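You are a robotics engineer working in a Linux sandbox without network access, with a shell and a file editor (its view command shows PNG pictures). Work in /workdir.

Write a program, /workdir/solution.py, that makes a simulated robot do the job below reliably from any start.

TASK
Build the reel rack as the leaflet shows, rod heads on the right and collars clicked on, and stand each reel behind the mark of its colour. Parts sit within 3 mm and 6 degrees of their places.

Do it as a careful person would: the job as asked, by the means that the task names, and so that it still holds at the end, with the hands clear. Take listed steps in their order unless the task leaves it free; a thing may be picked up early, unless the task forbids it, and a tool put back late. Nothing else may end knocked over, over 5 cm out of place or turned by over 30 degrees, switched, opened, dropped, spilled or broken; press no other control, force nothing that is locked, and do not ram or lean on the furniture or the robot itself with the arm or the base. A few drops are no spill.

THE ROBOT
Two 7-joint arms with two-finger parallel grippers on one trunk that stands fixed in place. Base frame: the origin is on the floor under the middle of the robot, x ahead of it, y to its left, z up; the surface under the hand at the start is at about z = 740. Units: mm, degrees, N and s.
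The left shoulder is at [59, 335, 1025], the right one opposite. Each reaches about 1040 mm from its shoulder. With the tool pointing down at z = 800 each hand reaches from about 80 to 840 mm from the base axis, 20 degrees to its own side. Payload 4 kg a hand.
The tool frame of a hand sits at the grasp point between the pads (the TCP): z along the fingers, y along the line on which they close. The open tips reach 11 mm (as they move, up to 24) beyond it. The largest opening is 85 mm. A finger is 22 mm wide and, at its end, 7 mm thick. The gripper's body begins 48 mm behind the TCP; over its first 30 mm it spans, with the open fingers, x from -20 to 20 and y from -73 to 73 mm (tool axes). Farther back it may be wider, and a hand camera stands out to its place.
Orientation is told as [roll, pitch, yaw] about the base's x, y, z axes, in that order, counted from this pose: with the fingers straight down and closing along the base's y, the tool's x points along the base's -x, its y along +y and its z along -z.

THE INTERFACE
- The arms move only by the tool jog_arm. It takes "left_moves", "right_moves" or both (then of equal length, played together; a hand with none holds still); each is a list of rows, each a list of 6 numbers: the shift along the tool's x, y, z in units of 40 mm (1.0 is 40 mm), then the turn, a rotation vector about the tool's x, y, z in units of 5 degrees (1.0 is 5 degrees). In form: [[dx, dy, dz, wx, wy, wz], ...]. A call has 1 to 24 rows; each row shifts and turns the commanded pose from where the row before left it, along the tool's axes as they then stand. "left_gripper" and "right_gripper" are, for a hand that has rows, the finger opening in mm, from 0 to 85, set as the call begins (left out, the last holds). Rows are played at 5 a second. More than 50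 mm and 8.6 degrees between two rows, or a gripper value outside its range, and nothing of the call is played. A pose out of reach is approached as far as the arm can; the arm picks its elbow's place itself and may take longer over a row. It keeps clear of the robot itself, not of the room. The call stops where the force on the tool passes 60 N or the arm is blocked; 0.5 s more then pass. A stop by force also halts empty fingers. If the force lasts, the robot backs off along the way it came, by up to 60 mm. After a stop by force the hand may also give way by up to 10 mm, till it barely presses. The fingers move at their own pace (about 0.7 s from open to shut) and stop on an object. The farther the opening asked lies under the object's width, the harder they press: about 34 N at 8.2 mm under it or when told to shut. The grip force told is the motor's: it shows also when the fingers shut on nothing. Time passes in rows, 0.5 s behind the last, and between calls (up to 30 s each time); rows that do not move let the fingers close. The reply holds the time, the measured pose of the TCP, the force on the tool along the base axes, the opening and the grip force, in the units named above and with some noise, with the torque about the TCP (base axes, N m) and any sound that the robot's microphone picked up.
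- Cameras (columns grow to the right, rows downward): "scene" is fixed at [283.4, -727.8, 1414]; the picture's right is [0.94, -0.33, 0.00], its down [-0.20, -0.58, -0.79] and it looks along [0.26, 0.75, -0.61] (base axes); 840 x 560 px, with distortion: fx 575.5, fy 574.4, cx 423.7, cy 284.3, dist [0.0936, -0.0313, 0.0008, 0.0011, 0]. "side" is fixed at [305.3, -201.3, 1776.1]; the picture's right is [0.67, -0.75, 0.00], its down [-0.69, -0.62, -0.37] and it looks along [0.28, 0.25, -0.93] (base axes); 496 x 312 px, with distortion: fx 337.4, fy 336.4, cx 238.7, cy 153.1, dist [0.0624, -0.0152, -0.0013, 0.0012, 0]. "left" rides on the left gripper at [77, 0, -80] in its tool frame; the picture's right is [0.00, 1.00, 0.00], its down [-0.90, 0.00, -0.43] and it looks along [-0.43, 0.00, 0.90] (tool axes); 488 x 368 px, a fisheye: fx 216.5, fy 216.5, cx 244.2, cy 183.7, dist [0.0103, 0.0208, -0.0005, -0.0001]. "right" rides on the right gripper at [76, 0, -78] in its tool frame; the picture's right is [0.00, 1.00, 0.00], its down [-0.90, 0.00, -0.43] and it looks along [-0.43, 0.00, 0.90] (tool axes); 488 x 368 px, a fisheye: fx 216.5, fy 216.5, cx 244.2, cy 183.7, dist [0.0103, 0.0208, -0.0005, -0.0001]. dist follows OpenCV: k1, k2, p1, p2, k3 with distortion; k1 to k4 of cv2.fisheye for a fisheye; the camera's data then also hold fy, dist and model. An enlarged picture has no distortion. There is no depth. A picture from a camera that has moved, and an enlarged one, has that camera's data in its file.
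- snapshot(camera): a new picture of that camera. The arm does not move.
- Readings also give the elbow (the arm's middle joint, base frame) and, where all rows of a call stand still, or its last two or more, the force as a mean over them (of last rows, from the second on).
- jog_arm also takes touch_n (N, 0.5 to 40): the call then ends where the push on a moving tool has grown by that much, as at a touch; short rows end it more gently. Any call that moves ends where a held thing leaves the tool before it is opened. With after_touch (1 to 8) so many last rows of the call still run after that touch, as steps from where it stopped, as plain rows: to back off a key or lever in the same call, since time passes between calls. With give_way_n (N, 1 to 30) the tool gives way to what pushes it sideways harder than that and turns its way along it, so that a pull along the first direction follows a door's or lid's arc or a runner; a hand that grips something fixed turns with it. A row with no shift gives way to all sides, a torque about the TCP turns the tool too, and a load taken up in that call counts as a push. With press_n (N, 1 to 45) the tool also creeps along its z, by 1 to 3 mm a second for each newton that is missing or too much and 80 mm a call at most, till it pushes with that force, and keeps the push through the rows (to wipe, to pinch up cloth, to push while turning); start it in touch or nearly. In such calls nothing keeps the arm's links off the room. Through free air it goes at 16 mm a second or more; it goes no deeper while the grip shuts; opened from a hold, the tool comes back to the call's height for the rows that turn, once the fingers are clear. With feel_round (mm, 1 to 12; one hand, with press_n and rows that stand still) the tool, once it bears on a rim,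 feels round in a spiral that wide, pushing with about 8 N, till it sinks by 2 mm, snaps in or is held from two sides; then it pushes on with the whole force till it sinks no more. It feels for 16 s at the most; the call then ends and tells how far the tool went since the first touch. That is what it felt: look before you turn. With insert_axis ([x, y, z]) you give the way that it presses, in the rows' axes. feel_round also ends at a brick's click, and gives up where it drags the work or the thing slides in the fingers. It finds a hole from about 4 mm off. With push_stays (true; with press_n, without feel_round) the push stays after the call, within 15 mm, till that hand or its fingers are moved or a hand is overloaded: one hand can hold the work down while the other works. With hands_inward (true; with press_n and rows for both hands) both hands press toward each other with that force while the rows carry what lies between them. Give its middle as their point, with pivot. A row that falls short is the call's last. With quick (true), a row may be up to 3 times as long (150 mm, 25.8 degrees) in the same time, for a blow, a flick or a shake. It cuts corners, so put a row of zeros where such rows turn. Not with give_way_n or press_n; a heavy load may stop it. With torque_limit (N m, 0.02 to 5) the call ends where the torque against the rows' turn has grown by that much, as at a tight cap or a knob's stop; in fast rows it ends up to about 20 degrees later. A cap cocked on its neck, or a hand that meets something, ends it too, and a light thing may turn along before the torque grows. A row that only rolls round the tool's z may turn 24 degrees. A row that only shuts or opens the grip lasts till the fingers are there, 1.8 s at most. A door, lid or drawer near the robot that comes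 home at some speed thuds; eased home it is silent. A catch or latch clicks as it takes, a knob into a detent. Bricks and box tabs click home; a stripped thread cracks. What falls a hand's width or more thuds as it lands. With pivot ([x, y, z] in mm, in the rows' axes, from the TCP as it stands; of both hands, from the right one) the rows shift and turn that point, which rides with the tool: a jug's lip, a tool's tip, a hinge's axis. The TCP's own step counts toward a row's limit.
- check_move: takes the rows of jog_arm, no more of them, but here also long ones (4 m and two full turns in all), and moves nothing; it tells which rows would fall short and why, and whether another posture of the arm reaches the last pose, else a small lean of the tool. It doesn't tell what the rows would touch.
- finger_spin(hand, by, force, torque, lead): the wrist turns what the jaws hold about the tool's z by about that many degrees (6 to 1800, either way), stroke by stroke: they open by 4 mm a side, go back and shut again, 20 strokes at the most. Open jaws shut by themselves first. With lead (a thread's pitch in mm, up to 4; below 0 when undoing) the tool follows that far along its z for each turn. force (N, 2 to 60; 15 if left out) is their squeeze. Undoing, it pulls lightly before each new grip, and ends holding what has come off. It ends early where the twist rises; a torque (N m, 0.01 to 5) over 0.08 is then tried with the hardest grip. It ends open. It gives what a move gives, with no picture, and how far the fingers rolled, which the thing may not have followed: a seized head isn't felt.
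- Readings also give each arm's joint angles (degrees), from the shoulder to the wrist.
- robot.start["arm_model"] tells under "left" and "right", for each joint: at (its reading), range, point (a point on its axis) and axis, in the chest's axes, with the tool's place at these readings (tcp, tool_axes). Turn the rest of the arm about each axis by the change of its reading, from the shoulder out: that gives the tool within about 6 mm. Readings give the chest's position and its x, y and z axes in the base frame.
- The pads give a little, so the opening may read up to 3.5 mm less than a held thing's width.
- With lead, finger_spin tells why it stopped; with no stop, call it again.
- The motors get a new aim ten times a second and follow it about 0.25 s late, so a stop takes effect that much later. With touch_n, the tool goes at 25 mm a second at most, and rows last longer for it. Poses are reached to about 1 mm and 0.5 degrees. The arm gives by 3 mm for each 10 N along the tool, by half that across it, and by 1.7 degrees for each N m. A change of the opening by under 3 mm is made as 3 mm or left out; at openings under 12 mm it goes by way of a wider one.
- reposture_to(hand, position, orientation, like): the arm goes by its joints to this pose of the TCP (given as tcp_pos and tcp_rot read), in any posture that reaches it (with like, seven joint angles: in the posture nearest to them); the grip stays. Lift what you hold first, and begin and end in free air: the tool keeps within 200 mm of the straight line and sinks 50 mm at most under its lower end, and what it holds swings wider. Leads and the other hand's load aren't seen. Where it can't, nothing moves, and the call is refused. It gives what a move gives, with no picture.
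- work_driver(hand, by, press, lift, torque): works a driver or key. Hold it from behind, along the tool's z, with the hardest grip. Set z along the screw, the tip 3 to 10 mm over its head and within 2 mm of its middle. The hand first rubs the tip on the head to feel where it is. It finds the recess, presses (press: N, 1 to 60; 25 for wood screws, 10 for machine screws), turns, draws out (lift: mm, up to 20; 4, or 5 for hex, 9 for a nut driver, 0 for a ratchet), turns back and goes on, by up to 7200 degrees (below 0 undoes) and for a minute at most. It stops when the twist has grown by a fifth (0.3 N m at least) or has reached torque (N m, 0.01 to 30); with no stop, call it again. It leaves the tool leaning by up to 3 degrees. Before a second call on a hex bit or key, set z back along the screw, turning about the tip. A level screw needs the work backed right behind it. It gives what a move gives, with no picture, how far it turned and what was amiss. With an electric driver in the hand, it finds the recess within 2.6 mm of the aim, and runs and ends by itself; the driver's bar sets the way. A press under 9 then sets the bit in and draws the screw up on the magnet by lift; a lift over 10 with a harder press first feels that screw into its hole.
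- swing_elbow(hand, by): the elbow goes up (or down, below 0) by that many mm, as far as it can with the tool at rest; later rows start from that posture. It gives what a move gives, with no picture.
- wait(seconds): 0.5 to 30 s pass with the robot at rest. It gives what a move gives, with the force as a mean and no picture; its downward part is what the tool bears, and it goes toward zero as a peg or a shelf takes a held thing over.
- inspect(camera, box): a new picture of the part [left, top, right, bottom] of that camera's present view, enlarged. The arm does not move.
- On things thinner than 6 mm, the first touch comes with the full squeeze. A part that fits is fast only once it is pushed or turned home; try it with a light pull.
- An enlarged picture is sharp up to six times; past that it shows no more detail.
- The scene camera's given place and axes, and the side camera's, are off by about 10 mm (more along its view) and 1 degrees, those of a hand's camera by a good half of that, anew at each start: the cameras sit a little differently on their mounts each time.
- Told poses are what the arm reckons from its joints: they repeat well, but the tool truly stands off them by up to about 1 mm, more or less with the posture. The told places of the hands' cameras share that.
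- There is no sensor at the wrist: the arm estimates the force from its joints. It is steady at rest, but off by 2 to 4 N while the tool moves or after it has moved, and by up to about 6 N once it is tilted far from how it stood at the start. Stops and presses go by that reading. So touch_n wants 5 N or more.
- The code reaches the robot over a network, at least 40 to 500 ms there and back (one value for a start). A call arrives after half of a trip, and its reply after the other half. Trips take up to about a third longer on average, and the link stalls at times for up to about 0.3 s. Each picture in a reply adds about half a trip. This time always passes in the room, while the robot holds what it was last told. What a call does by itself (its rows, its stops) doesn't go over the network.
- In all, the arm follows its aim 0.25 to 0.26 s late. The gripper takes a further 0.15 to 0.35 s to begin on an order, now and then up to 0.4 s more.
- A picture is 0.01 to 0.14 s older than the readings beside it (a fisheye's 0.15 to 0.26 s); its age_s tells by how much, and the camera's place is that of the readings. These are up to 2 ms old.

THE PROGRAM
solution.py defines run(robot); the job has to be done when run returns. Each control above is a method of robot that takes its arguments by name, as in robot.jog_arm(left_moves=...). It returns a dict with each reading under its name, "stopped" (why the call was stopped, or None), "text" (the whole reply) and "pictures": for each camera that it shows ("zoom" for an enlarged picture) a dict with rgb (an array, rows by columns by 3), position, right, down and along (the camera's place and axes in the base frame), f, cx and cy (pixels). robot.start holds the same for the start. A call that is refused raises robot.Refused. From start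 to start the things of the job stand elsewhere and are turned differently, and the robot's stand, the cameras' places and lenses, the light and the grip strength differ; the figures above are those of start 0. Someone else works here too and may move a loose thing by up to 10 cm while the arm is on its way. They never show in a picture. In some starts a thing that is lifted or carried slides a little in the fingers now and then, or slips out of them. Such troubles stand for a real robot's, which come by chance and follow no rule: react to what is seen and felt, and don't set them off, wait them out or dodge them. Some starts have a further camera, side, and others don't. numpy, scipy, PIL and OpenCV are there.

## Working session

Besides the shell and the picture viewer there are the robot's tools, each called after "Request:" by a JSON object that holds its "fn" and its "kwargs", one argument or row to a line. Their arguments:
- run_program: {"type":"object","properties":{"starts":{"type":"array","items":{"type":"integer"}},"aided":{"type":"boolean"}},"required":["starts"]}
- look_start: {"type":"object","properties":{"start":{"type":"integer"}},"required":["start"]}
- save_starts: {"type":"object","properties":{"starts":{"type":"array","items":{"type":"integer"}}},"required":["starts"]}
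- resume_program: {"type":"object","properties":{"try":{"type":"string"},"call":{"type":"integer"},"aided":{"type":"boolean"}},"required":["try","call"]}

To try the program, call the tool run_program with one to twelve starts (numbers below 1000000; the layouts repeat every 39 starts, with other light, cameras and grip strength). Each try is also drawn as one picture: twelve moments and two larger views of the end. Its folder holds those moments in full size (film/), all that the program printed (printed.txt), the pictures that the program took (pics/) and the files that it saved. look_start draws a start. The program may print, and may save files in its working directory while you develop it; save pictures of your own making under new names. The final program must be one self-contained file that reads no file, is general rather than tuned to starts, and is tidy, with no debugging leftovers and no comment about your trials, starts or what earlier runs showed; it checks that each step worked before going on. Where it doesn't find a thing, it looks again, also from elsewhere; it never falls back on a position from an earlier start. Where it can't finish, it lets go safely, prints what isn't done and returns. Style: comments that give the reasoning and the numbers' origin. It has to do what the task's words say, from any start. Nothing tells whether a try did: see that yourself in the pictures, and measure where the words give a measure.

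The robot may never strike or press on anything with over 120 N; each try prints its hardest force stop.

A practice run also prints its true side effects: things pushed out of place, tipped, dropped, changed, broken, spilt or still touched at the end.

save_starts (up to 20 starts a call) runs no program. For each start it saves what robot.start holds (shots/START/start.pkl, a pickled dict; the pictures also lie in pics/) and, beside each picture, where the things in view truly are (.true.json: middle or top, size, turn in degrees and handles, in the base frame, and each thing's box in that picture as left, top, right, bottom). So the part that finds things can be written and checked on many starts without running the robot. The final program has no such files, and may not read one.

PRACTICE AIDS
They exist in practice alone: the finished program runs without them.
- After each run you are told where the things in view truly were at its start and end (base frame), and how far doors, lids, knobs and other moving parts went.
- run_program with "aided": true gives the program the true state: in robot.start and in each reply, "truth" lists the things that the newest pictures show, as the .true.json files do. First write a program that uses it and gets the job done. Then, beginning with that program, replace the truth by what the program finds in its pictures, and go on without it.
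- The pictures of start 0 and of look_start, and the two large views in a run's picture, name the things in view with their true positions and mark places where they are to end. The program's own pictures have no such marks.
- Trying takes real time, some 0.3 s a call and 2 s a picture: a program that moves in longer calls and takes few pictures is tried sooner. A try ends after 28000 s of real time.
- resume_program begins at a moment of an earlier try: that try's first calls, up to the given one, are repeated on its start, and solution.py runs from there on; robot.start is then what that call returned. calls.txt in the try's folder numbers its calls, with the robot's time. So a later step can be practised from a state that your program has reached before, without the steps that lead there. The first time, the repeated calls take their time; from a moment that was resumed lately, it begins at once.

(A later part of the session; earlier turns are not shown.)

```bash
cd /workdir && cat src/70_bench.py src/75_handle.py
```

```text
# ----------------------------------------------------------------------------
# Knowing the table, and getting about over it
# ----------------------------------------------------------------------------

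HEADROOM = 9.5  # mm over whatever a hand or its load passes
KIT = {**dict.fromkeys(COLOURS, 1), "rod": 2, "divider": 5, "guide": 1, "collar": 2}  # easiest to tell first
PLATE = box([-93, 93], [-91, 58], [PLATE_TOP])


class Bench:
    """Where everything is, how the hands get round it, and how they look at it."""

    def __init__(self, robot):
        self.rig = Rig(robot)
        self.rack, self.load = None, None
        self.loose, self.fitted = [], {}
        self.disturbed = set()  # the kinds that may no longer lie as they were laid out
        self.misses = collections.defaultdict(list)  # for each kind, where one was expected and couldn't be taken
        self.clutter = np.full(MAP_SIZE, TABLE + 110, np.float32)  # until surveyed: as high as the reels

    def assembly(self):
        held = self.load and self.load.part
        return [self.rack, *self.fitted.values()] if self.rack and self.rack is not held else []

    def still_loose(self, kind):
        return KIT[kind] - sum(body.kind == kind for body in self.fitted.values())

    def relief(self, margin, without=None):
        return Relief(self.clutter, [body for body in self.loose + self.assembly() if body is not without], margin)

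    def crowded(self, hand, poses):
        other = self.rig.other(hand).body()
        return any(overlap(hand.body(T), other, 30.0) for T in poses[::-3])

    def make_room(self, hand, poses):
        if self.crowded(hand, poses):
            if self.load and self.load.hand is not hand:
                raise Setback("the hands are in each other's way")
            self.park(self.rig.other(hand))

    def hop(self, hand, goal, gap):
        """The goals that lead an empty hand straight to the goal or, if anything is in the way, just over it."""
        line = np.array([hand.aim] + hand.path([goal], 8.0))
        lack = HEADROOM - self.relief(8).clearance(swept(line, make_hand(round(max(hand.gap, gap))).skin))
        height = (line[:, 2, 3] + lack).max()
        return [shifted(T, Z * max(height - T[2, 3], 0)) for T in (hand.aim, goal) if lack.max() > 0] + [goal]

    def travel(self, hand, goal, gap):
        """Goes to the goal. Fingers that stand between things are lifted out before they open."""
        goals = self.hop(hand, goal, gap)
        self.make_room(hand, hand.path(goals, FAST))
        if len(goals) > 1 and gap > hand.gap + 5:
            hand.move(goals.pop(0))
        hand.move(*goals, grip=gap, rest=1)
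        hand.raise_elbow()

    def park(self, hand):
        at = np.array([400, hand.side * 430, 1020])
        if np.linalg.norm(hand.T[:3, 3] - at) > 5:
            goal = tool_down(at, heading(at - hand.shoulder) + np.clip(hand.winding(hand.aim), 60, 300))
            hand.move(*self.hop(hand, goal, hand.gap))
            hand.raise_elbow()

    def carry(self, goal):
        """Takes the load to the goal, slowly and by the way on which it would fall least far: over the table if it can."""
        load, hand, relief = self.load, self.load.hand, self.relief(8)
        held, fingers = apply(load.in_hand, load.shape.skin), make_hand(round(hand.gap)).skin
        start, end = hand.aim[:2, 3], goal[:2, 3]

        def route(via, turning, stride=1):
            """The turning poses along two straight legs, each as low as it may be, and the legs' length."""
            poses, legs = np.array([hand.aim] + turning), np.cumsum(np.linalg.norm([0 * via, via - start, end - via], axis=1))
            for axis in (0, 1):
                poses[:, axis, 3] = np.interp(np.linspace(0, legs[-1], len(poses)), legs, [start[axis], via[axis], end[axis]])
            poses[:, 2, 3] += HEADROOM - np.minimum(relief.clearance(swept(poses, fingers[::stride])),
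                                                    relief.clearance(swept(poses, held[::stride])) - load.sag)
            return poses, legs[-1]

        def risk(via):
            poses, length = route(via, turning, 5)
            return length * np.mean((swept(poses, held[::5])[..., 2].min(1) - TABLE) ** 2)

        turning = hand.path([goal], FAST, rows=40)
        low = np.maximum(np.minimum(start, end) - 180, WORK_AREA[0] + 90)  # well away from the table's edge
        high = np.minimum(np.maximum(start, end) + 180, WORK_AREA[1] - 90)
        vias = sorted([(start + end) / 2, *grid(*map(np.arange, low, high, (45, 45))).reshape(-1, 2)], key=risk)
        via = next((via for via in vias if all(hand.can_take(T, 6) for T in route(via, turning, 5)[0])), (start + end) / 2)
        length = np.linalg.norm(via - start) + np.linalg.norm(end - via)
        poses, _ = route(via, hand.path([goal], FAST, rows=int(length / CARRY) + 1))
        # It rises a row before it has to, and no faster than it goes; it doesn't dip under a high goal at the end.
        heights, rows = ndimage.maximum_filter1d(poses[:, 2, 3], 3), np.arange(len(poses))
        heights[-1] = max(heights[-1], goal[2, 3])
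        poses[:, 2, 3] = (heights - CARRY * np.abs(rows - rows[:, None])).max(1)
        rise, sink = (np.linspace(a, b, 2 + int(apart(a, b)[0] / CARRY)) for a, b in ((hand.aim, poses[0]), (poses[-1], goal)))
        self.make_room(hand, poses)
        LOG('carry', load.kind, 'via', via, 'length %.0f' % length, 'fall', (swept(poses, held)[..., 2].min(1) - TABLE).round()[::3])
        self.rig.play({hand: [*rise[1:], *poses, *sink, goal]})
        hand.raise_elbow()

    def look(self, hand, points, margin=10.0):
        view = hand.photograph(points, margin)
        view.screens += self.assembly() + ([self.load] if self.load else [])
        return view

    def watch(self, hand, points, toward_eye, distances=(300, 350, 400, 450), margin=10.0):
        """Photographs the points from about that direction, with the least awkward pose of the hand."""
        target, mount, relief, choices = (points.min(0) + points.max(0)) / 2, hand.mount.T, self.relief(15), []
        for detour in (np.zeros(3), *(angle * way for angle in (12, 24) for way in (X, -X, Y, -Y))):
            ray = -Rotation.from_rotvec(detour, degrees=True).apply(unit(toward_eye))
            for yaw in range(0, 360, 15):
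                upright = tool_down((0, 0, 0), yaw)[:3, :3]
                swing = Rotation.align_vectors(ray, upright @ mount[:3, 2])[0].as_rotvec(degrees=True)
                lean = max(np.linalg.norm(swing) - 10, 0)  # 10 degrees off the camera's axis is clear of the fingers
                axes = turn(swing, lean) @ upright
                for distance in distances:
                    T = pose(target - distance * ray - axes @ mount[:3, 3], axes)
                    if lean < 35 and hand.can_take(T):
                        swivel = abs(hand.winding(T) - hand.winding(hand.aim))
                        choices.append((lean + 3 * np.linalg.norm(detour) + 0.1 * swivel + 0.2 * distance, T))
        for _, T in sorted(choices, key=lambda choice: choice[0]):
            if relief.clearance(apply(T, make_hand(85).skin)) > 15 and not (
                    self.load and (self.crowded(hand, [T]) or self.crowded(hand, hand.path(self.hop(hand, T, 85), FAST)))):
                self.travel(hand, T, 85)
                return self.look(hand, points, margin)
        raise Setback(f"the {hand.name} hand has nowhere to watch from")

    def wide_views(self, thorough=False):
        """Four pictures from 300 mm up that cover the table; if thorough, four more from nearer and farther."""
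        views = []
        for hand in self.rig.hands:
            if hand.T[2, 3] < 1000 or hand.side * hand.T[1, 3] < 0:
                self.park(hand)
        for x, *ys in [(540, 130, -370), (540, 370, -130)] + thorough * [(400, 220, -220), (660, 220, -220)]:
            self.rig.move_both(*([tool_down((x, y, 1040), 90 * np.sign(y))] for y in ys), rest=1,
                               grips=dict.fromkeys(self.rig.hands, 85))
            for hand, y in zip(self.rig.hands, ys):
                views.append(hand.photograph(box([x - 270, x + 310], [y - 220 * hand.side, y + 180 * hand.side], [TABLE]), 0))
        return views

    def survey(self, views):
        """Finds the rack, all parts that are still loose, and what else stands about."""
        self.follow_rack(views)
        table, earlier, self.loose = Survey(views), self.loose, []
        for kind in KIT:
            if self.still_loose(kind):
                lies = list(dict.fromkeys([AS_DELIVERED[kind]] + LIES[kind] * (kind in self.disturbed)))
                count = self.still_loose(kind) + min(len(self.misses[kind]), 2)  # the best ones may be look-alikes
                self.loose += table.parts(lies, count, [part for part in earlier if part.kind == kind], self.assembly() + self.loose)
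        self.clutter = table.clutter(self.assembly() + self.loose)
        LOG('survey', [(p.kind, p.lie.steps, *p.middle.round().tolist(), round(float(p.merit), 2)) for p in self.loose], 'rack', self.rack.middle)
        return table

    def follow_rack(self, views):
        """Finds the rack again, wherever it has gone."""
        for view in views:
            view.screens = view.hands + self.assembly() + ([self.load] if self.load else [])
        before = self.rack.T
        if refine(self.rack, views).merit < 0.75:
            self.rack.rest_at(before)
            trials = []
            for T in [before] + [T for view in views for T in guesses(view, self.rack.lie, WORK_AREA, 2)]:
                self.rack.rest_at(T)
                trials.append((refine(self.rack, views, (8, 6, 4, 3, 2, 1.2, 0.8)).merit, self.rack.T))
            merit, T = max(trials, key=lambda trial: trial[0])
            self.rack.rest_at(T if merit > 0.4 else before)
            if merit <= 0.4:
                raise Setback("the rack is not in sight")
        self.rack.rest_at(self.rack.T)

    def align(self, views):
        """Fits the rack to close pictures. The first one counts as told; the others may err as their arms do."""
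        self.rack.rest_at(self.rack.T)
        before = self.rack.T
        for view in views[1:]:
            view.chain[0].sigma = 2 * ARM_ERROR
        agreements = fit([(view, self.rack) for view in views], (6, 4, 2.5, 1.5, 1, 0.6))
        LOG('align', np.round(agreements, 2), twist(inv(before) @ self.rack.T))
        for view in views:
            view.chain[0].sigma = None
        if max(agreements) < 0.6:
            self.rack.rest_at(before)
            raise Setback("the rack is not where it was")

    def calibrate(self):
        """Finds the base, and from three pictures of it with each hand turned differently, where the cameras
        truly sit on the hands (up to 16 mm off their told places) and how the two arms' reckonings differ."""
        for hand in self.rig.hands:
            hand.mount.T = hand.told_mount
        wide = self.wide_views(thorough="base" in self.disturbed)
        base, views = find_base(wide, WORK_AREA), []
        if base is None:
            raise Setback("the base is not in sight")
        middle = base.middle * [1, 1, 0] + Z * TABLE
        for hand in self.rig.hands[::-1]:
            self.park(self.rig.other(hand))
            for winding in (90, 180, 270)[::hand.side]:
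                T = tool_down(middle + 175 * Z, heading(middle - hand.shoulder) + winding) @ pose((-45, 0, 0))
                hand.move(hand.within_reach(T, middle), rest=1)
                views.append(hand.photograph(base.points, 20))
                seen, tool = find_base(views[-1:], middle[:2] + [[-170], [170]]), views[-1].chain[0]
                if seen is None:
                    raise Setback("the base has moved")
                tool.T, tool.sigma = base.T @ inv(seen.T) @ tool.T, ARM_ERROR
        rack = Part(base.lie, level((*base.T[:2, 3], TABLE), heading(base.T[:3, 0])), [30, 30, 0.1, 0.02, 0.02, 8])
        for hand in self.rig.hands:
            hand.mount.sigma = np.array([8, 8, 12, 0.7, 0.7, 0.7])
        agreements = fit([(view, rack) for view in views], (2, 2, 1.5, 1, 1, 0.6))
        for hand in self.rig.hands:
            hand.mount.sigma = None
        if min(agreements) < 0.75 or max(apart(view.chain[0].first, view.chain[0].T)[0] for view in views) > 3:
            raise Setback("the pictures of the base don't agree")
        for hand in self.rig.hands:
            tools = [view.chain[0] for view in views if view.chain[1] is hand.mount]
            error = np.mean([apply(tool.T @ inv(tool.first), middle) - middle for tool in tools], 0)
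            hand.offset, hand.aim = hand.offset + error, shifted(hand.aim, error)
            LOG('offset', hand.name, hand.offset, np.round(agreements, 2))
        self.rack = Part(base.lie, rack.T)
        self.survey(wide)


# ----------------------------------------------------------------------------
# Picking parts up and laying them down
# ----------------------------------------------------------------------------

GUARD = 9.0  # N: a touch that ends a careful move; the reading drifts by up to 4 N


class Handler(Bench):
    def __init__(self, robot):
        super().__init__(robot)
        self.in_work = None  # the part or the load that was handled last

    def plan(self, part, grips, hands, suits):
        """The best load that a hand can make of the part: in reach, upright, clear of all else, fit for its purpose."""
        reliefs = [self.relief(margin, without=part) for margin in (0, 2, 5)]
        choices = [(angle_between(tool[:3, 2], -Z) + 2 * rank + 0.01 * hand.stretch(tool) + 0.02 * abs(hand.winding(tool) - 180),
                    hand, grip, tool) for rank, grip in enumerate(grips) for tool in grip.tools(part.T) for hand in hands
                   if hand.can_take(tool) and hand.can_take(backed_off(tool, 40))]
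        best, least = None, np.inf
        for cost, hand, grip, tool in sorted(choices, key=lambda choice: choice[0]):
            if cost >= least:
                break
            points = swept([backed_off(tool, back) for back in (0, 15, 40)], make_hand(grip.opening).skin)
            tight = sum(relief.clearance(points).min() < 0 for relief in reliefs)
            load = Load(hand, part, grip, tool)
            if tight < 3 and cost + 8 * tight ** 2 < least and suits(load):
                best, least = load, cost + 8 * tight ** 2
        return best

    def find_again(self, part, view):
        """Updates the part from a close picture. A collar is told, and its ends apart, by its seam."""
        view.screens = [body for body in view.screens if body is not part]
        anchor = apply(part.chain[0].T, part.lie.anchor)
        others = [other for other in self.loose if other is not part]
        earlier, turns = ([], (0, 45, 90, 135)) if part.kind == "collar" else ([part], (0,))  # its outline is nearly round
        found = [seen for seen in find([part.lie], [view], anchor[:2] + [[-24], [24]], 3, earlier, turns)
                 if seen.merit > CLOSE_MERIT[part.kind] and not any(overlap(seen, other, -3.0) for other in others)]
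        places = [seen.chain[0].T for seen in found[:1]]
        if places and part.kind == "collar" and part.lie.steps == 0:  # a seam is a tenth darker, and grain a hundredth
            LOG('seam', np.round([seam_depth(view, places[0] @ level((0, 0, 0), yaw) @ part.lie.T) for yaw in (0, 180)], 3))
            places = [T for T in (places[0], places[0] @ level((0, 0, 0), 180)) if seam_depth(view, T @ part.lie.T) > 0.035]
        if len(places) != 1:
            self.misses[part.kind].append(part.middle)
            raise Setback(f"the {part.kind} is not where it seemed to be")
        part.rest_at(places[0])
        LOG('find_again', part.kind, 'merit %.2f' % found[0].merit, part.middle, 'yaw %.1f' % heading(part.T[:3, 0]), 'true', TRUE(part.kind, part.middle))
        DRAW([view], [part])

    def pick(self, part, plan):
        """Looks at the part from above its grasp and again from just before it, then takes it.
        Tells whether the plan gave a grasp on the part as it turned out to lie."""
        self.in_work, load = part, plan()
        for _ in range(3):
            if load is None:
                return False
            hand, before = load.hand, load
            hover = hand.within_reach(backed_off(load.grasp, HOVER), part.middle)
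            lack = HEADROOM - self.relief(8).clearance(apply(hover, make_hand(85).skin))
            self.travel(hand, shifted(hover, Z * max(lack, 0)), 85)
            self.find_again(part, self.look(hand, part.points, 25))
            load = plan()
            if load and load.hand is hand and apart(before.grasp, load.grasp)[1] < 20:
                break
        else:
            return False
        tool, grip = load.grasp, load.grip
        LOG('grasp', hand.name, twist(inv(tool_down(tool[:3, 3], lean_and_yaw(tool)[1])) @ tool)[3:], 'width', grip.width)
        depth = finger_tip(grip.width) - apply(load.in_hand, part.shape.skin)[:, 2].min()
        hand.set_grip(grip.opening)
        self.travel(hand, backed_off(tool, min(depth + 14, 70)), grip.opening)
        if part.kind != "rod" and agreement(self.look(hand, part.points), part, 2.0) < 0.35:
            raise Setback(f"the {part.kind} has moved")
        if hand.move(tool, step=SLOW, rest=1, touch_n=GUARD):
            raise Setback(f"the fingers met something on the way to the {part.kind}")
        hand.set_grip(0)
        if not -4 < hand.gap - grip.width < 2:  # the pads give a little
            raise Setback(f"the fingers closed to {hand.gap:.1f} mm on the {part.kind}")
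        self.in_work = self.load = load
        self.loose = [other for other in self.loose if other is not part]
        return True

    def release(self):
        """Opens no wider than the part's neighbours allow, and draws back to where the camera sees it."""
        load, hand = self.load, self.load.hand
        self.in_work, self.load = Part(load.part.lie, load.T @ inv(load.part.lie.T)), None
        hand.set_grip(min(load.grip.opening, hand.gap + (4 if load.kind in COLOURS else 8)))
        hand.resync()
        hand.move(backed_off(hand.aim, 30), step=2 * SLOW)
        hand.move(hand.within_reach(backed_off(hand.aim, HOVER - 30), self.in_work.middle), rest=1)

    def laying(self, load, places):
        """The most upright pose of the tool that lays the load at one of the places, and that place; or None."""
        choices = [(angle_between(tool[:3, 2], -Z) + 0.05 * abs(load.hand.winding(tool) - 180) + 0.2 * rank, tool, place)
                   for rank, place in enumerate(places) for tool in load.tools_for(place.T)
                   if load.hand.can_take(tool) and load.hand.can_take(backed_off(tool, 40))]
        relief = choices and self.relief(5, without=load.part)
        for _, tool, place in sorted(choices, key=lambda choice: choice[0]):
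            if relief.clearance(apply(tool, make_hand(load.grip.opening).skin)) > 0:
                return tool, place
        return None

    def set_down(self, tool, place):
        """Lowers the load onto the table by touch. A hand that is relieved of the base's 7 N feels that, too."""
        hand, part = self.load.hand, self.load.part
        self.carry(shifted(tool, Z * (HEADROOM + self.load.sag)))
        hand.move(shifted(tool, -0.5 * Z), step=3.0, rest=1, touch_n=GUARD + 6 * (part is self.rack))
        self.release()
        if part is self.rack:
            part.rest_at(place.T)
        else:
            self.loose.append(place)

    def study(self, kind, site):
        """The parts of a kind that lie near the site in any way, as two close pictures show them."""
        reach = 60 + np.ptp(SHAPES[kind].skin, axis=0).max() / 2
        points = [*site[:2], TABLE + 20] + box([-reach, reach], [-reach, reach], [0])
        hand = self.rig.left if site[1] > -100 else self.rig.right
        views = [self.watch(hand, points, eye) for eye in ((-0.1, 0.5 * hand.side, 1), (-0.45, -0.35 * hand.side, 1))]
        found = find_fallen(kind, views, site[:2] + [[-reach], [reach]])
        LOG('study', kind, site, [(p.lie.steps, p.middle.round(), round(float(p.merit), 2)) for p in found], 'true', TRUE(kind, site))
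        DRAW(views, found[:1])
        others = [other for other in self.assembly() + self.loose if other.kind != kind or other not in self.loose]
        return [part for part in found if part.merit > CLOSE_MERIT[kind] + 0.1 and part.points[:, 2].min() > TABLE - 4
                and not any(overlap(part, other, -9 if other is self.rack else -5) for other in others)]
```

```bash
cd /workdir && cat src/80_job.py; cat dev/build.sh; cat dev/exp_job.py; ls dev
```

```text
# ----------------------------------------------------------------------------
# Building the rack
# ----------------------------------------------------------------------------

TRIES = 7  # for each step


class Job(Handler):
    def __init__(self, robot):
        super().__init__(robot)
        self.placed = self.checked = False
        self.retreat = None   # where a hand that is pushing a part home would draw back to
        self.clicked = set()  # the collars that were heard to snap
        self.suspects = []    # kinds and places of the parts that have to be looked for closely

    # ---- the base

    def rack_place(self):
        """A place before the robot, marks toward it, with room for the hands to bring rods and collars."""
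        now = self.relief(14, without=self.rack)
        later = Relief(self.clutter, [part for part in self.loose if part.kind != "divider"], 6)
        footprint = grid(np.arange(-93, 94, 6), np.arange(-91, 59, 6), [1]).reshape(-1, 3)
        lanes = grid(np.arange(-160, 345, 6), np.arange(-60, 61, 6), [12]).reshape(-1, 3)
        spots = grid(np.arange(350, 560, 10), np.arange(-260, 60, 10), [TABLE]).reshape(-1, 3)
        for spot in spots[np.argsort(np.hypot(2 * (spots[:, 0] - 420), spots[:, 1] + 100))]:
            T = level(spot, -90)
            if now.clearance(apply(T, footprint)) > 0 and later.clearance(apply(T, lanes)) > 0:
                return Part(self.rack.lie, T)
        raise Setback("there is no room to build the rack")

    def bring_base(self):
        places = [self.rack_place()]
        if not self.load and not self.pick(self.rack, lambda: self.plan(
                self.rack, GRIPS["base"], self.rig.hands, lambda load: self.laying(load, places))):
            raise Setback("there is no good grasp on the base")
        hand, laying = self.load.hand, self.laying(self.load, places)
        if laying is None:
            raise Setback("the base's place is out of reach")
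        self.set_down(*laying)
        hand.set_grip(85)
        self.find_again(self.rack, self.look(hand, self.rack.points, 25))
        if apart(self.rack.T, places[0].T)[1] > 5:
            raise Setback("the base has turned in the fingers")
        self.placed = True

    # ---- fetching a part for its seat

    def seat_tool(self, load, seat, back=0.0):
        """The tool's pose that has the load so far before its seat."""
        tools = load.tools_for(self.rack.T @ seat.T)
        tool = max(tools, key=lambda T: T[:3, 0] @ self.rack.T[:3, :3] @ seat.camera)
        return shifted(tool, -back * self.rack.T[:3, :3] @ seat.way)

    def suits(self, load, seat):
        """Whether the hand can put its load into the seat, and keeps off the rack with it."""
        hand, tool = load.hand, self.seat_tool(load, seat)
        return (hand.name == seat.hand and load.grip in GRIPS[seat.kind] and angle_between(tool[:3, 2], -Z) < 36
                and hand.can_take(tool) and hand.can_take(self.seat_tool(load, seat, seat.standoff))
                and not any(overlap(hand.body(tool, load.grip.width), body, 0.7) for body in self.assembly()))

    def plan_for(self, part, seat):
        return self.plan(part, GRIPS[part.kind], [getattr(self.rig, seat.hand)], lambda load: self.suits(load, seat))

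    def plan_relay(self, part, places):
        grips = OTHER_GRIPS.get(part.kind, []) + GRIPS[part.kind]
        return self.plan(part, grips, self.rig.hands, lambda load: self.laying(load, places))

    def free_places(self, part, seat, lie):
        """Where the part could lie so with room for the fingers round it, the handiest for the seat's hand first."""
        relief = self.relief(45, without=part)
        spots = grid(np.arange(340, 640, 40), np.arange(-380, 380, 40), [TABLE]).reshape(-1, 3)
        handy = (500, 110) if seat.hand == "left" else (540, -330)
        yaws = heading((self.rack.T @ seat.T)[:3, 0]) + np.array([0, 45, -45, 90, -90, 135, -135, 180])
        places = [Part(lie, level(spot, yaw)) for spot in sorted(spots, key=lambda spot: np.linalg.norm(spot[:2] - handy))[:60] for yaw in yaws]
        return [place for place in places if relief.clearance(place.points + Z) > 0]

    def resting_places(self, part, seat, steps):
        """Free places where the part could lie so many steps from upright, and be taken on from there."""
        onward = self.resting_places(part, seat, steps - 1) if steps else None
        return list(itertools.islice((place for place in self.free_places(part, seat, LIES[part.kind][steps])
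                                      if (self.plan_relay(place, onward) if steps else self.plan_for(place, seat))), 12))

    def fetch(self, seat):
        """Takes the nearest part for the seat. One that can't be taken as the seat needs is first laid on a free
        spot, and turned over on the way if it has fallen."""
        parts = sorted((part for part in self.loose if part.kind == seat.kind),
                       key=lambda part: (sum(np.linalg.norm(part.middle - miss) < 15 for miss in self.misses[seat.kind]),
                                         np.hypot(*((part.middle - self.rack.middle)[:2] * [0.5, 1]))))
        if not parts:
            raise Setback(f"no {seat.kind} is in sight")
        for part in parts[:self.still_loose(seat.kind)]:
            for _ in range(5):
                if self.pick(part, lambda: self.plan_for(part, seat)):
                    return
                places = self.resting_places(part, seat, max(part.lie.steps - 1, 0))
                if not self.pick(part, lambda: self.plan_relay(part, places)):
                    break
                tool, part = self.laying(self.load, places)
                self.set_down(tool, part)
            self.misses[seat.kind].append(part.middle)
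        raise Setback(f"there is no good grasp on the {seat.kind}")

    def put_aside(self, seat):
        """Lays the load on a free spot: upright if the hand can, else just as it is held."""
        load = self.load
        as_held = Lie(load.kind, load.T[:3, :3], max(load.points[:, 2].min() - load.hand.body().points[:, 2].min() + 3, 0))
        laying = (self.laying(load, self.resting_places(load.part, seat, 0))
                  or self.laying(load, self.free_places(load.part, seat, as_held)))
        if laying is None:
            raise Setback(f"there is no free spot for the {seat.kind}")
        self.set_down(*laying)

    # ---- putting a part into its seat

    def approach(self, seat):
        """Brings the load before its seat. Dividers and reels come from behind, in their own plane:
        if one slips there, it doesn't fall across the others."""
        load, hand = self.load, self.load.hand
        goal, relief = self.seat_tool(load, seat, seat.standoff), self.relief(8)
        for length in seat.lanes:
            lane = length * self.rack.T[:3, 1]
            behind = shifted(goal, lane)
            if hand.can_take(behind, 6) and relief.clearance(apply(behind @ load.in_hand, load.shape.skin)) > HEADROOM:
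                break
        else:
            return self.carry(goal)
        self.carry(behind)
        self.align([self.look(hand, apply(self.rack.T, PLATE), 0)])
        goal = self.seat_tool(load, seat, seat.standoff)
        self.make_room(hand, [goal])
        hand.move(shifted(goal, lane), goal, step=CARRY, rest=1)

    def measure(self, seat):
        """Finds the rack, and how the load lies in the fingers, in the same pictures of both hands."""
        load, hand, plate = self.load, self.load.hand, apply(self.rack.T, PLATE)
        self.rack.rest_at(self.rack.T)
        rack_before, load_before = self.rack.T, load.T
        views = [] if load.kind == "rod" else [self.look(hand, load.points) if load.kind == "collar" else self.look(hand, plate, 0)]
        reach = 90 if load.kind in COLOURS + ("guide",) else 70
        points = plate if load.kind == "collar" else apply(load.T, seat.leads).mean(0) + box([-reach, reach], [-reach, reach], [0])
        for eye in seat.eyes:
            views.append(self.watch(self.rig.other(hand), points, self.rack.T[:3, :3] @ eye))
            views[-1].chain[0].sigma = ARM_ERROR * (1 if load.kind == "collar" else 2)
        rack_seen = fit([(view, self.rack) for view in views], (9, 6, 4, 2.5, 1.5, 1, 0.6))
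        if load.kind == "rod":
            for view in views:
                view.screens = view.hands + self.loose
            T, gleam = locate_shaft(views, load.T)
            load.seen_at(T)
            load_seen = [2 * gleam]  # a gleam stands out by 0.4 or more
        else:
            showing = views[:1] if load.kind == "collar" else views  # from the other hand, the fingers hide a collar
            load.search(showing)
            load_seen = fit([(view, load) for view in showing] + [(view, self.rack) for view in views],
                            (1.5, 1, 0.6))[:len(showing)]
        LOG('measure', seat.name, np.round(rack_seen, 2), np.round(load_seen, 2), 'slide', twist(inv(load.chain[1].first) @ load.chain[1].T), 'rack', twist(inv(rack_before) @ self.rack.T))
        DRAW(views, [self.rack, load])
        if max(rack_seen) < 0.65 or min(load_seen) < 0.45:
            self.rack.rest_at(rack_before)
            load.seen_at(load_before)
            raise Setback("the rack is not where it was" if max(rack_seen) < 0.65 else f"the {seat.name} is not held as it was")

    def line_up(self, seat):
        """Holds the load just before its seat, and corrects till the pictures ask for little more."""
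        load, hand = self.load, self.load.hand
        if apart(hand.T, self.seat_tool(load, seat, seat.standoff))[0] > 15:
            self.approach(seat)
        for _ in range(3):
            self.measure(seat)
            if not self.suits(load, seat):
                raise Setback(f"the {seat.name} can't go in as it is held")
            goal = self.seat_tool(load, seat, seat.standoff)
            shift, angle = apart(hand.T, goal)
            hand.settle(goal, apply(load.in_hand, seat.leads))
            if shift < 5 and angle < 2.5:
                return
        raise Setback(f"the {seat.name} doesn't come to rest before its seat")

    def brace(self, seat):
        """Sets the free hand's fingers behind what the push would drive away: the left wall or the rod's head."""
        hand, out = self.rig.other(self.load.hand), self.rack.T[:3, :3] @ seat.way
        x, y, gap = (-WALL_OUTSIDE - 11.5, 0, 22) if seat.kind == "rod" else (WALL_OUTSIDE + HEAD_LENGTH + 11.5, seat.T[1, 3], 0)
        tool = tool_down(apply(self.rack.T, (x, y, ROD_Z - 7 + finger_tip(gap))), heading(-out))
        self.travel(hand, shifted(tool, 22 * out), gap)
        hand.move(tool, step=3.0, rest=1, touch_n=GUARD)

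    def push_home(self, seat):
        load, hand = self.load, self.load.hand
        tool, way = self.seat_tool(load, seat), self.rack.T[:3, :3] @ seat.way
        sideways = seat.way[2] == 0
        home = shifted(hand.aim, way * ((tool[:3, 3] - hand.aim[:3, 3]) @ way))

        def short():
            return (home[:3, 3] - hand.T[:3, 3]) @ way

        self.retreat = shifted(home, -seat.standoff * way)
        if sideways:
            self.brace(seat)
        hand.move(shifted(home, (3.5 if sideways else 1.5) * way), step=4.0, rest=1, touch_n=6 if load.kind in COLOURS else GUARD + 3)
        LOG('short %.1f' % short(), 'side', twist(inv(tool) @ hand.T))
        if load.kind not in ROUND and 4 < short() < 12:  # it stands on the slot's rim or on the pegs
            hand.move(rest=2, press_n=12, feel_round=3, insert_axis=(way @ hand.aim[:3, :3]).tolist(), pressing=True)
            hand.resync()
            LOG('felt round, short %.1f' % short(), 'side', twist(inv(tool) @ hand.T))
        if short() > (8 if load.kind == "collar" else 4):
            raise Setback(f"the {seat.name} did not go in")
        if load.kind == "collar":
            self.click_on(way)
            self.clicked.add(seat.name)
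        elif load.kind not in ROUND:
            hand.move(shifted(hand.aim, 8 * way), hand.aim, step=1.5, pressing=True)  # about 20 N
        LOG('pushed %.1f' % short())
        self.retreat = None
        self.release()
        if sideways:
            other = self.rig.other(hand)
            other.move(shifted(other.T, 15 * way), step=SLOW)

    def click_on(self, way):
        """Squeezes the collar and the rod together between both hands. It snaps at about 26 N, and the arms give
        by 6 mm for each 10 N."""
        left, right = self.rig.hands
        slack = {left: left.aim, right: right.aim}
        for depth in range(11, 28, 4):
            self.rig.move_both([shifted(slack[left], depth * way)], [shifted(slack[right], -depth * way)], 2.0, rest=2, pressing=True)
            snapped = "snap" in str(self.rig.reading.get("heard"))
            LOG('squeeze', depth, left.read("force"), right.read("force"), snapped)
            if snapped or abs(left.read("force") @ way) > 40:
                break
        self.rig.move_both([slack[left]], [slack[right]], SLOW, rest=1, pressing=True)
        if not snapped:
            raise Setback("the collar did not click")

    def sits(self, seat, views):
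        """Whether aligned pictures show the seat's part in it; None if they show too little of that place."""
        body = Body(SHAPES[seat.kind], Link(self.rack.T), Link(seat.T, [2] * 6))
        for view in views:
            view.screens = view.hands + [self.rack] + [other for other in self.fitted.values() if other.seat is not seat]
        views = [view for view in views if len(visible_edges(view, body)[0]) > 12]
        if not views:
            return None
        agreements = fit([(view, body) for view in views])
        LOG('sits', seat.name, np.round(agreements, 2), twist(inv(seat.T) @ body.chain[1].T), 'true', TRUE(seat.kind, body.middle))
        DRAW(views, [self.rack, body])
        return bool(max(agreements) > 0.5 and (seat.holds(body.chain[1].T) or seat.name in self.clicked))

    def fill(self, seat):
        if self.load and not self.suits(self.load, seat):
            self.put_aside(seat)
        if self.load is None:
            self.fetch(seat)
        load, hand = self.load, self.load.hand
        depth, *off = apply(inv(self.rack.T @ seat.T), load.T[:3, 3])
        if seat.way[2] == 0 and -depth < seat.standoff - 11 and np.hypot(*off) < 12:
            hand.move(self.seat_tool(load, seat, -depth), step=2.0, rest=1, pressing=True)  # it is already part way in
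        else:
            self.line_up(seat)
        self.push_home(seat)
        hand.set_grip(85)
        points = Fitted(seat, self.rack).points
        views = [self.look(hand, np.vstack([points, self.rack.points]), 0)]
        if seat.way[2]:
            views.append(self.look(self.rig.other(hand), points, 25))
        for view in views:
            view.screens.append(Fitted(seat, self.rack))
        self.align(views)
        if not self.sits(seat, views):
            raise Setback(f"the {seat.name} does not sit right")
        self.fitted[seat.name] = Fitted(seat, self.rack)

    def check_rack(self):
        """Looks at the rack from both sides, and gives the seats whose parts have left them."""
        points = np.vstack([body.points for body in self.assembly()])
        views = [self.watch(hand, points, self.rack.T[:3, :3] @ (-0.6 * hand.side, -0.3, 1), (350, 400, 450))
                 for hand in self.rig.hands]
        self.align(views)
        locked = any(body.kind == "rod" for body in self.fitted.values())  # then the dividers can't come out
        return [body.seat for body in self.fitted.values()
                if not (locked and body.kind == "divider") and self.sits(body.seat, views) is False]

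    def finish(self):
        if self.check_rack():
            raise Setback("a part has left its seat")
        self.checked = True

    # ---- getting over setbacks

    def withdraw(self):
        """Gets both hands out from between things. A part that is still held stays in the fingers."""
        if self.load and not self.load.hand.pinching:
            self.load = None
        if self.in_work and not self.load and self.in_work.kind != "base":
            self.suspects.append((self.in_work.kind, self.in_work.middle))
            self.in_work = None
        for hand in self.rig.hands:
            hand.resync()
            hand.raise_elbow()
        for hand in self.rig.hands:
            if self.load and self.load.hand is hand:
                if self.retreat is not None:
                    hand.move(self.retreat, step=SLOW, rest=1)
            elif hand.T[2, 3] < TABLE + 150:
                if hand.pinching:
                    hand.set_grip(hand.gap + 8)
                hand.move(hand.within_reach(backed_off(hand.aim, 40), hand.aim[:3, 3]), step=2 * SLOW)
        self.retreat = None

    def recover(self, seat, count):
        """After the first setback with a part in hand, only the rack is looked for; after the second, the part is
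        laid down. Without a load, the whole table is looked at afresh."""
        self.withdraw()
        if self.load and seat:
            other = self.rig.other(self.load.hand)
            self.park(other)
            self.follow_rack([self.watch(other, self.rack.points, (0, 0.6 * other.side, 1), (400, 450, 500), 110)])
            if count % 2 == 0:
                self.put_aside(seat)
                self.withdraw()
        if self.load or not self.rack:
            return
        views = self.wide_views(thorough=count > 1)
        table = self.survey(views)
        if self.fitted:
            for gone in self.check_rack():
                self.suspects.append((gone.kind, self.fitted.pop(gone.name).middle))
        for kind, site in self.suspects[-3:]:
            self.account_for(kind, site)
        self.suspects = [(kind, site) for kind, site in self.suspects[-3:] if self.missing(kind)]
        self.clutter = table.clutter(self.assembly() + self.loose)

    def missing(self, kind):
        return sum(part.kind == kind for part in self.loose) < self.still_loose(kind)

    def account_for(self, kind, site):
        """Looks closely for a part that was last seen at the site. It may have fallen into its seat."""
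        nearest = min((part.middle for part in self.loose if part.kind == kind), default=site,
                      key=lambda middle: np.linalg.norm((middle - site)[:2]))
        if not self.missing(kind) and np.linalg.norm((nearest - site)[:2]) < 150:
            site = nearest
        for part in self.study(kind, site):
            self.loose = [other for other in self.loose if other.kind != kind or not overlap(part, other, 3.0)]
            seats = [seat for seat in SEATS if seat.kind == kind and seat.name not in self.fitted
                     and seat.holds(inv(self.rack.T) @ part.T) and (kind != "collar" or seat.name in self.clicked)]
            if seats:
                self.fitted[seats[0].name] = Fitted(seats[0], self.rack)
            elif self.missing(kind) or kind == "collar":
                self.loose.append(part)

    def next_step(self):
        """The name, the seat and the method of what is to be done next, or None."""
        if self.rack is None:
            return "finding the parts", None, self.calibrate
        if not self.placed:
            return "placing the base", None, self.bring_base
        for seat in SEATS:
            if seat.name not in self.fitted:
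                return seat.name, seat, lambda: self.fill(seat)
        return None if self.checked else ("the last check", None, self.finish)

    def build(self):
        setbacks, shaken = collections.Counter(), False
        while step := self.next_step():
            name, seat, method = step
            try:
                if shaken:
                    self.recover(seat, setbacks[name])
                else:
                    SAVE(self, name)
                    method()
                    self.in_work = None
                shaken = False
            except Setback as setback:
                print(f"{name}: {setback}")
                LOG('SETBACK', name, setback)
                setbacks[name] += 1
                shaken = True
                self.disturbed.add(seat.kind if seat else "base")
                if setbacks[name] == TRIES:
                    return

    def leave(self):
        """Lowers whatever is still held till it touches, lets go, and takes both hands away."""
        self.withdraw()
        if self.load:
            hand = self.load.hand
            hand.move(shifted(hand.aim, Z * (TABLE - self.load.points[:, 2].min())), step=3.0, touch_n=GUARD)
            self.release()
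        for hand in self.rig.hands:
            self.park(hand)


def run(robot):
    job = Job(robot)
    try:
        job.build()
    finally:
        try:
            job.leave()
        except Setback as setback:
            print(f"the hands could not be taken away: {setback}")
    undone = [seat.name for seat in SEATS if seat.name not in job.fitted] + ["the last check"] * (not job.checked)
    print("Not done: " + ", ".join(undone) if undone else "The rack is built and the reels stand in it.")
#!/bin/bash
# build.sh [extra dev files...]: no argument gives the final file
cd /workdir
if [ $# -eq 0 ]; then cat src/*.py | grep -vE '^\s*(LOG|DRAW|SAVE)\(' > solution.py; else cat src/*.py dev/hooks.py "$@" > solution.py; fi
python3 -m py_compile solution.py && wc -l solution.py
def run(robot):
    job=RESUME(robot)
    try:
        if job is None: job=Job(robot)
        _state['job']=job
        try: job.build()
        finally: job.leave()
        print('undone',[s.name for s in SEATS if s.name not in job.fitted],'checked',job.checked)
    except Exception as e:
        LOG(_tb.format_exc()); print('FAIL',_state['n'],repr(e)[:200])
    print('cpu %.0f'%_tm.process_time())
arm.py
brief.sh
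build.sh
data.py
dbg1.py
dbg2.py
dbg3.py
dbg4.py
dbg5.py
dbg6.py
dry.py
ed.py
exp_job.py
exp_survey.py
fit5.py
fit_base.py
fit_base2.py
fit_parts.py
fit_parts2.py
fit_parts3.py
fit_parts4.py
hooks.py
lib0.py
list.py
m.py
mont.py
rect.py
res.sh
rodprof.py
rodprof2.py
seams.py
seams2.py
test_calib.py
test_collar.py
test_find.py
test_rod.py
test_rod2.py
test_rod3.py
test_rod4.py
test_survey.py
tk.py
```

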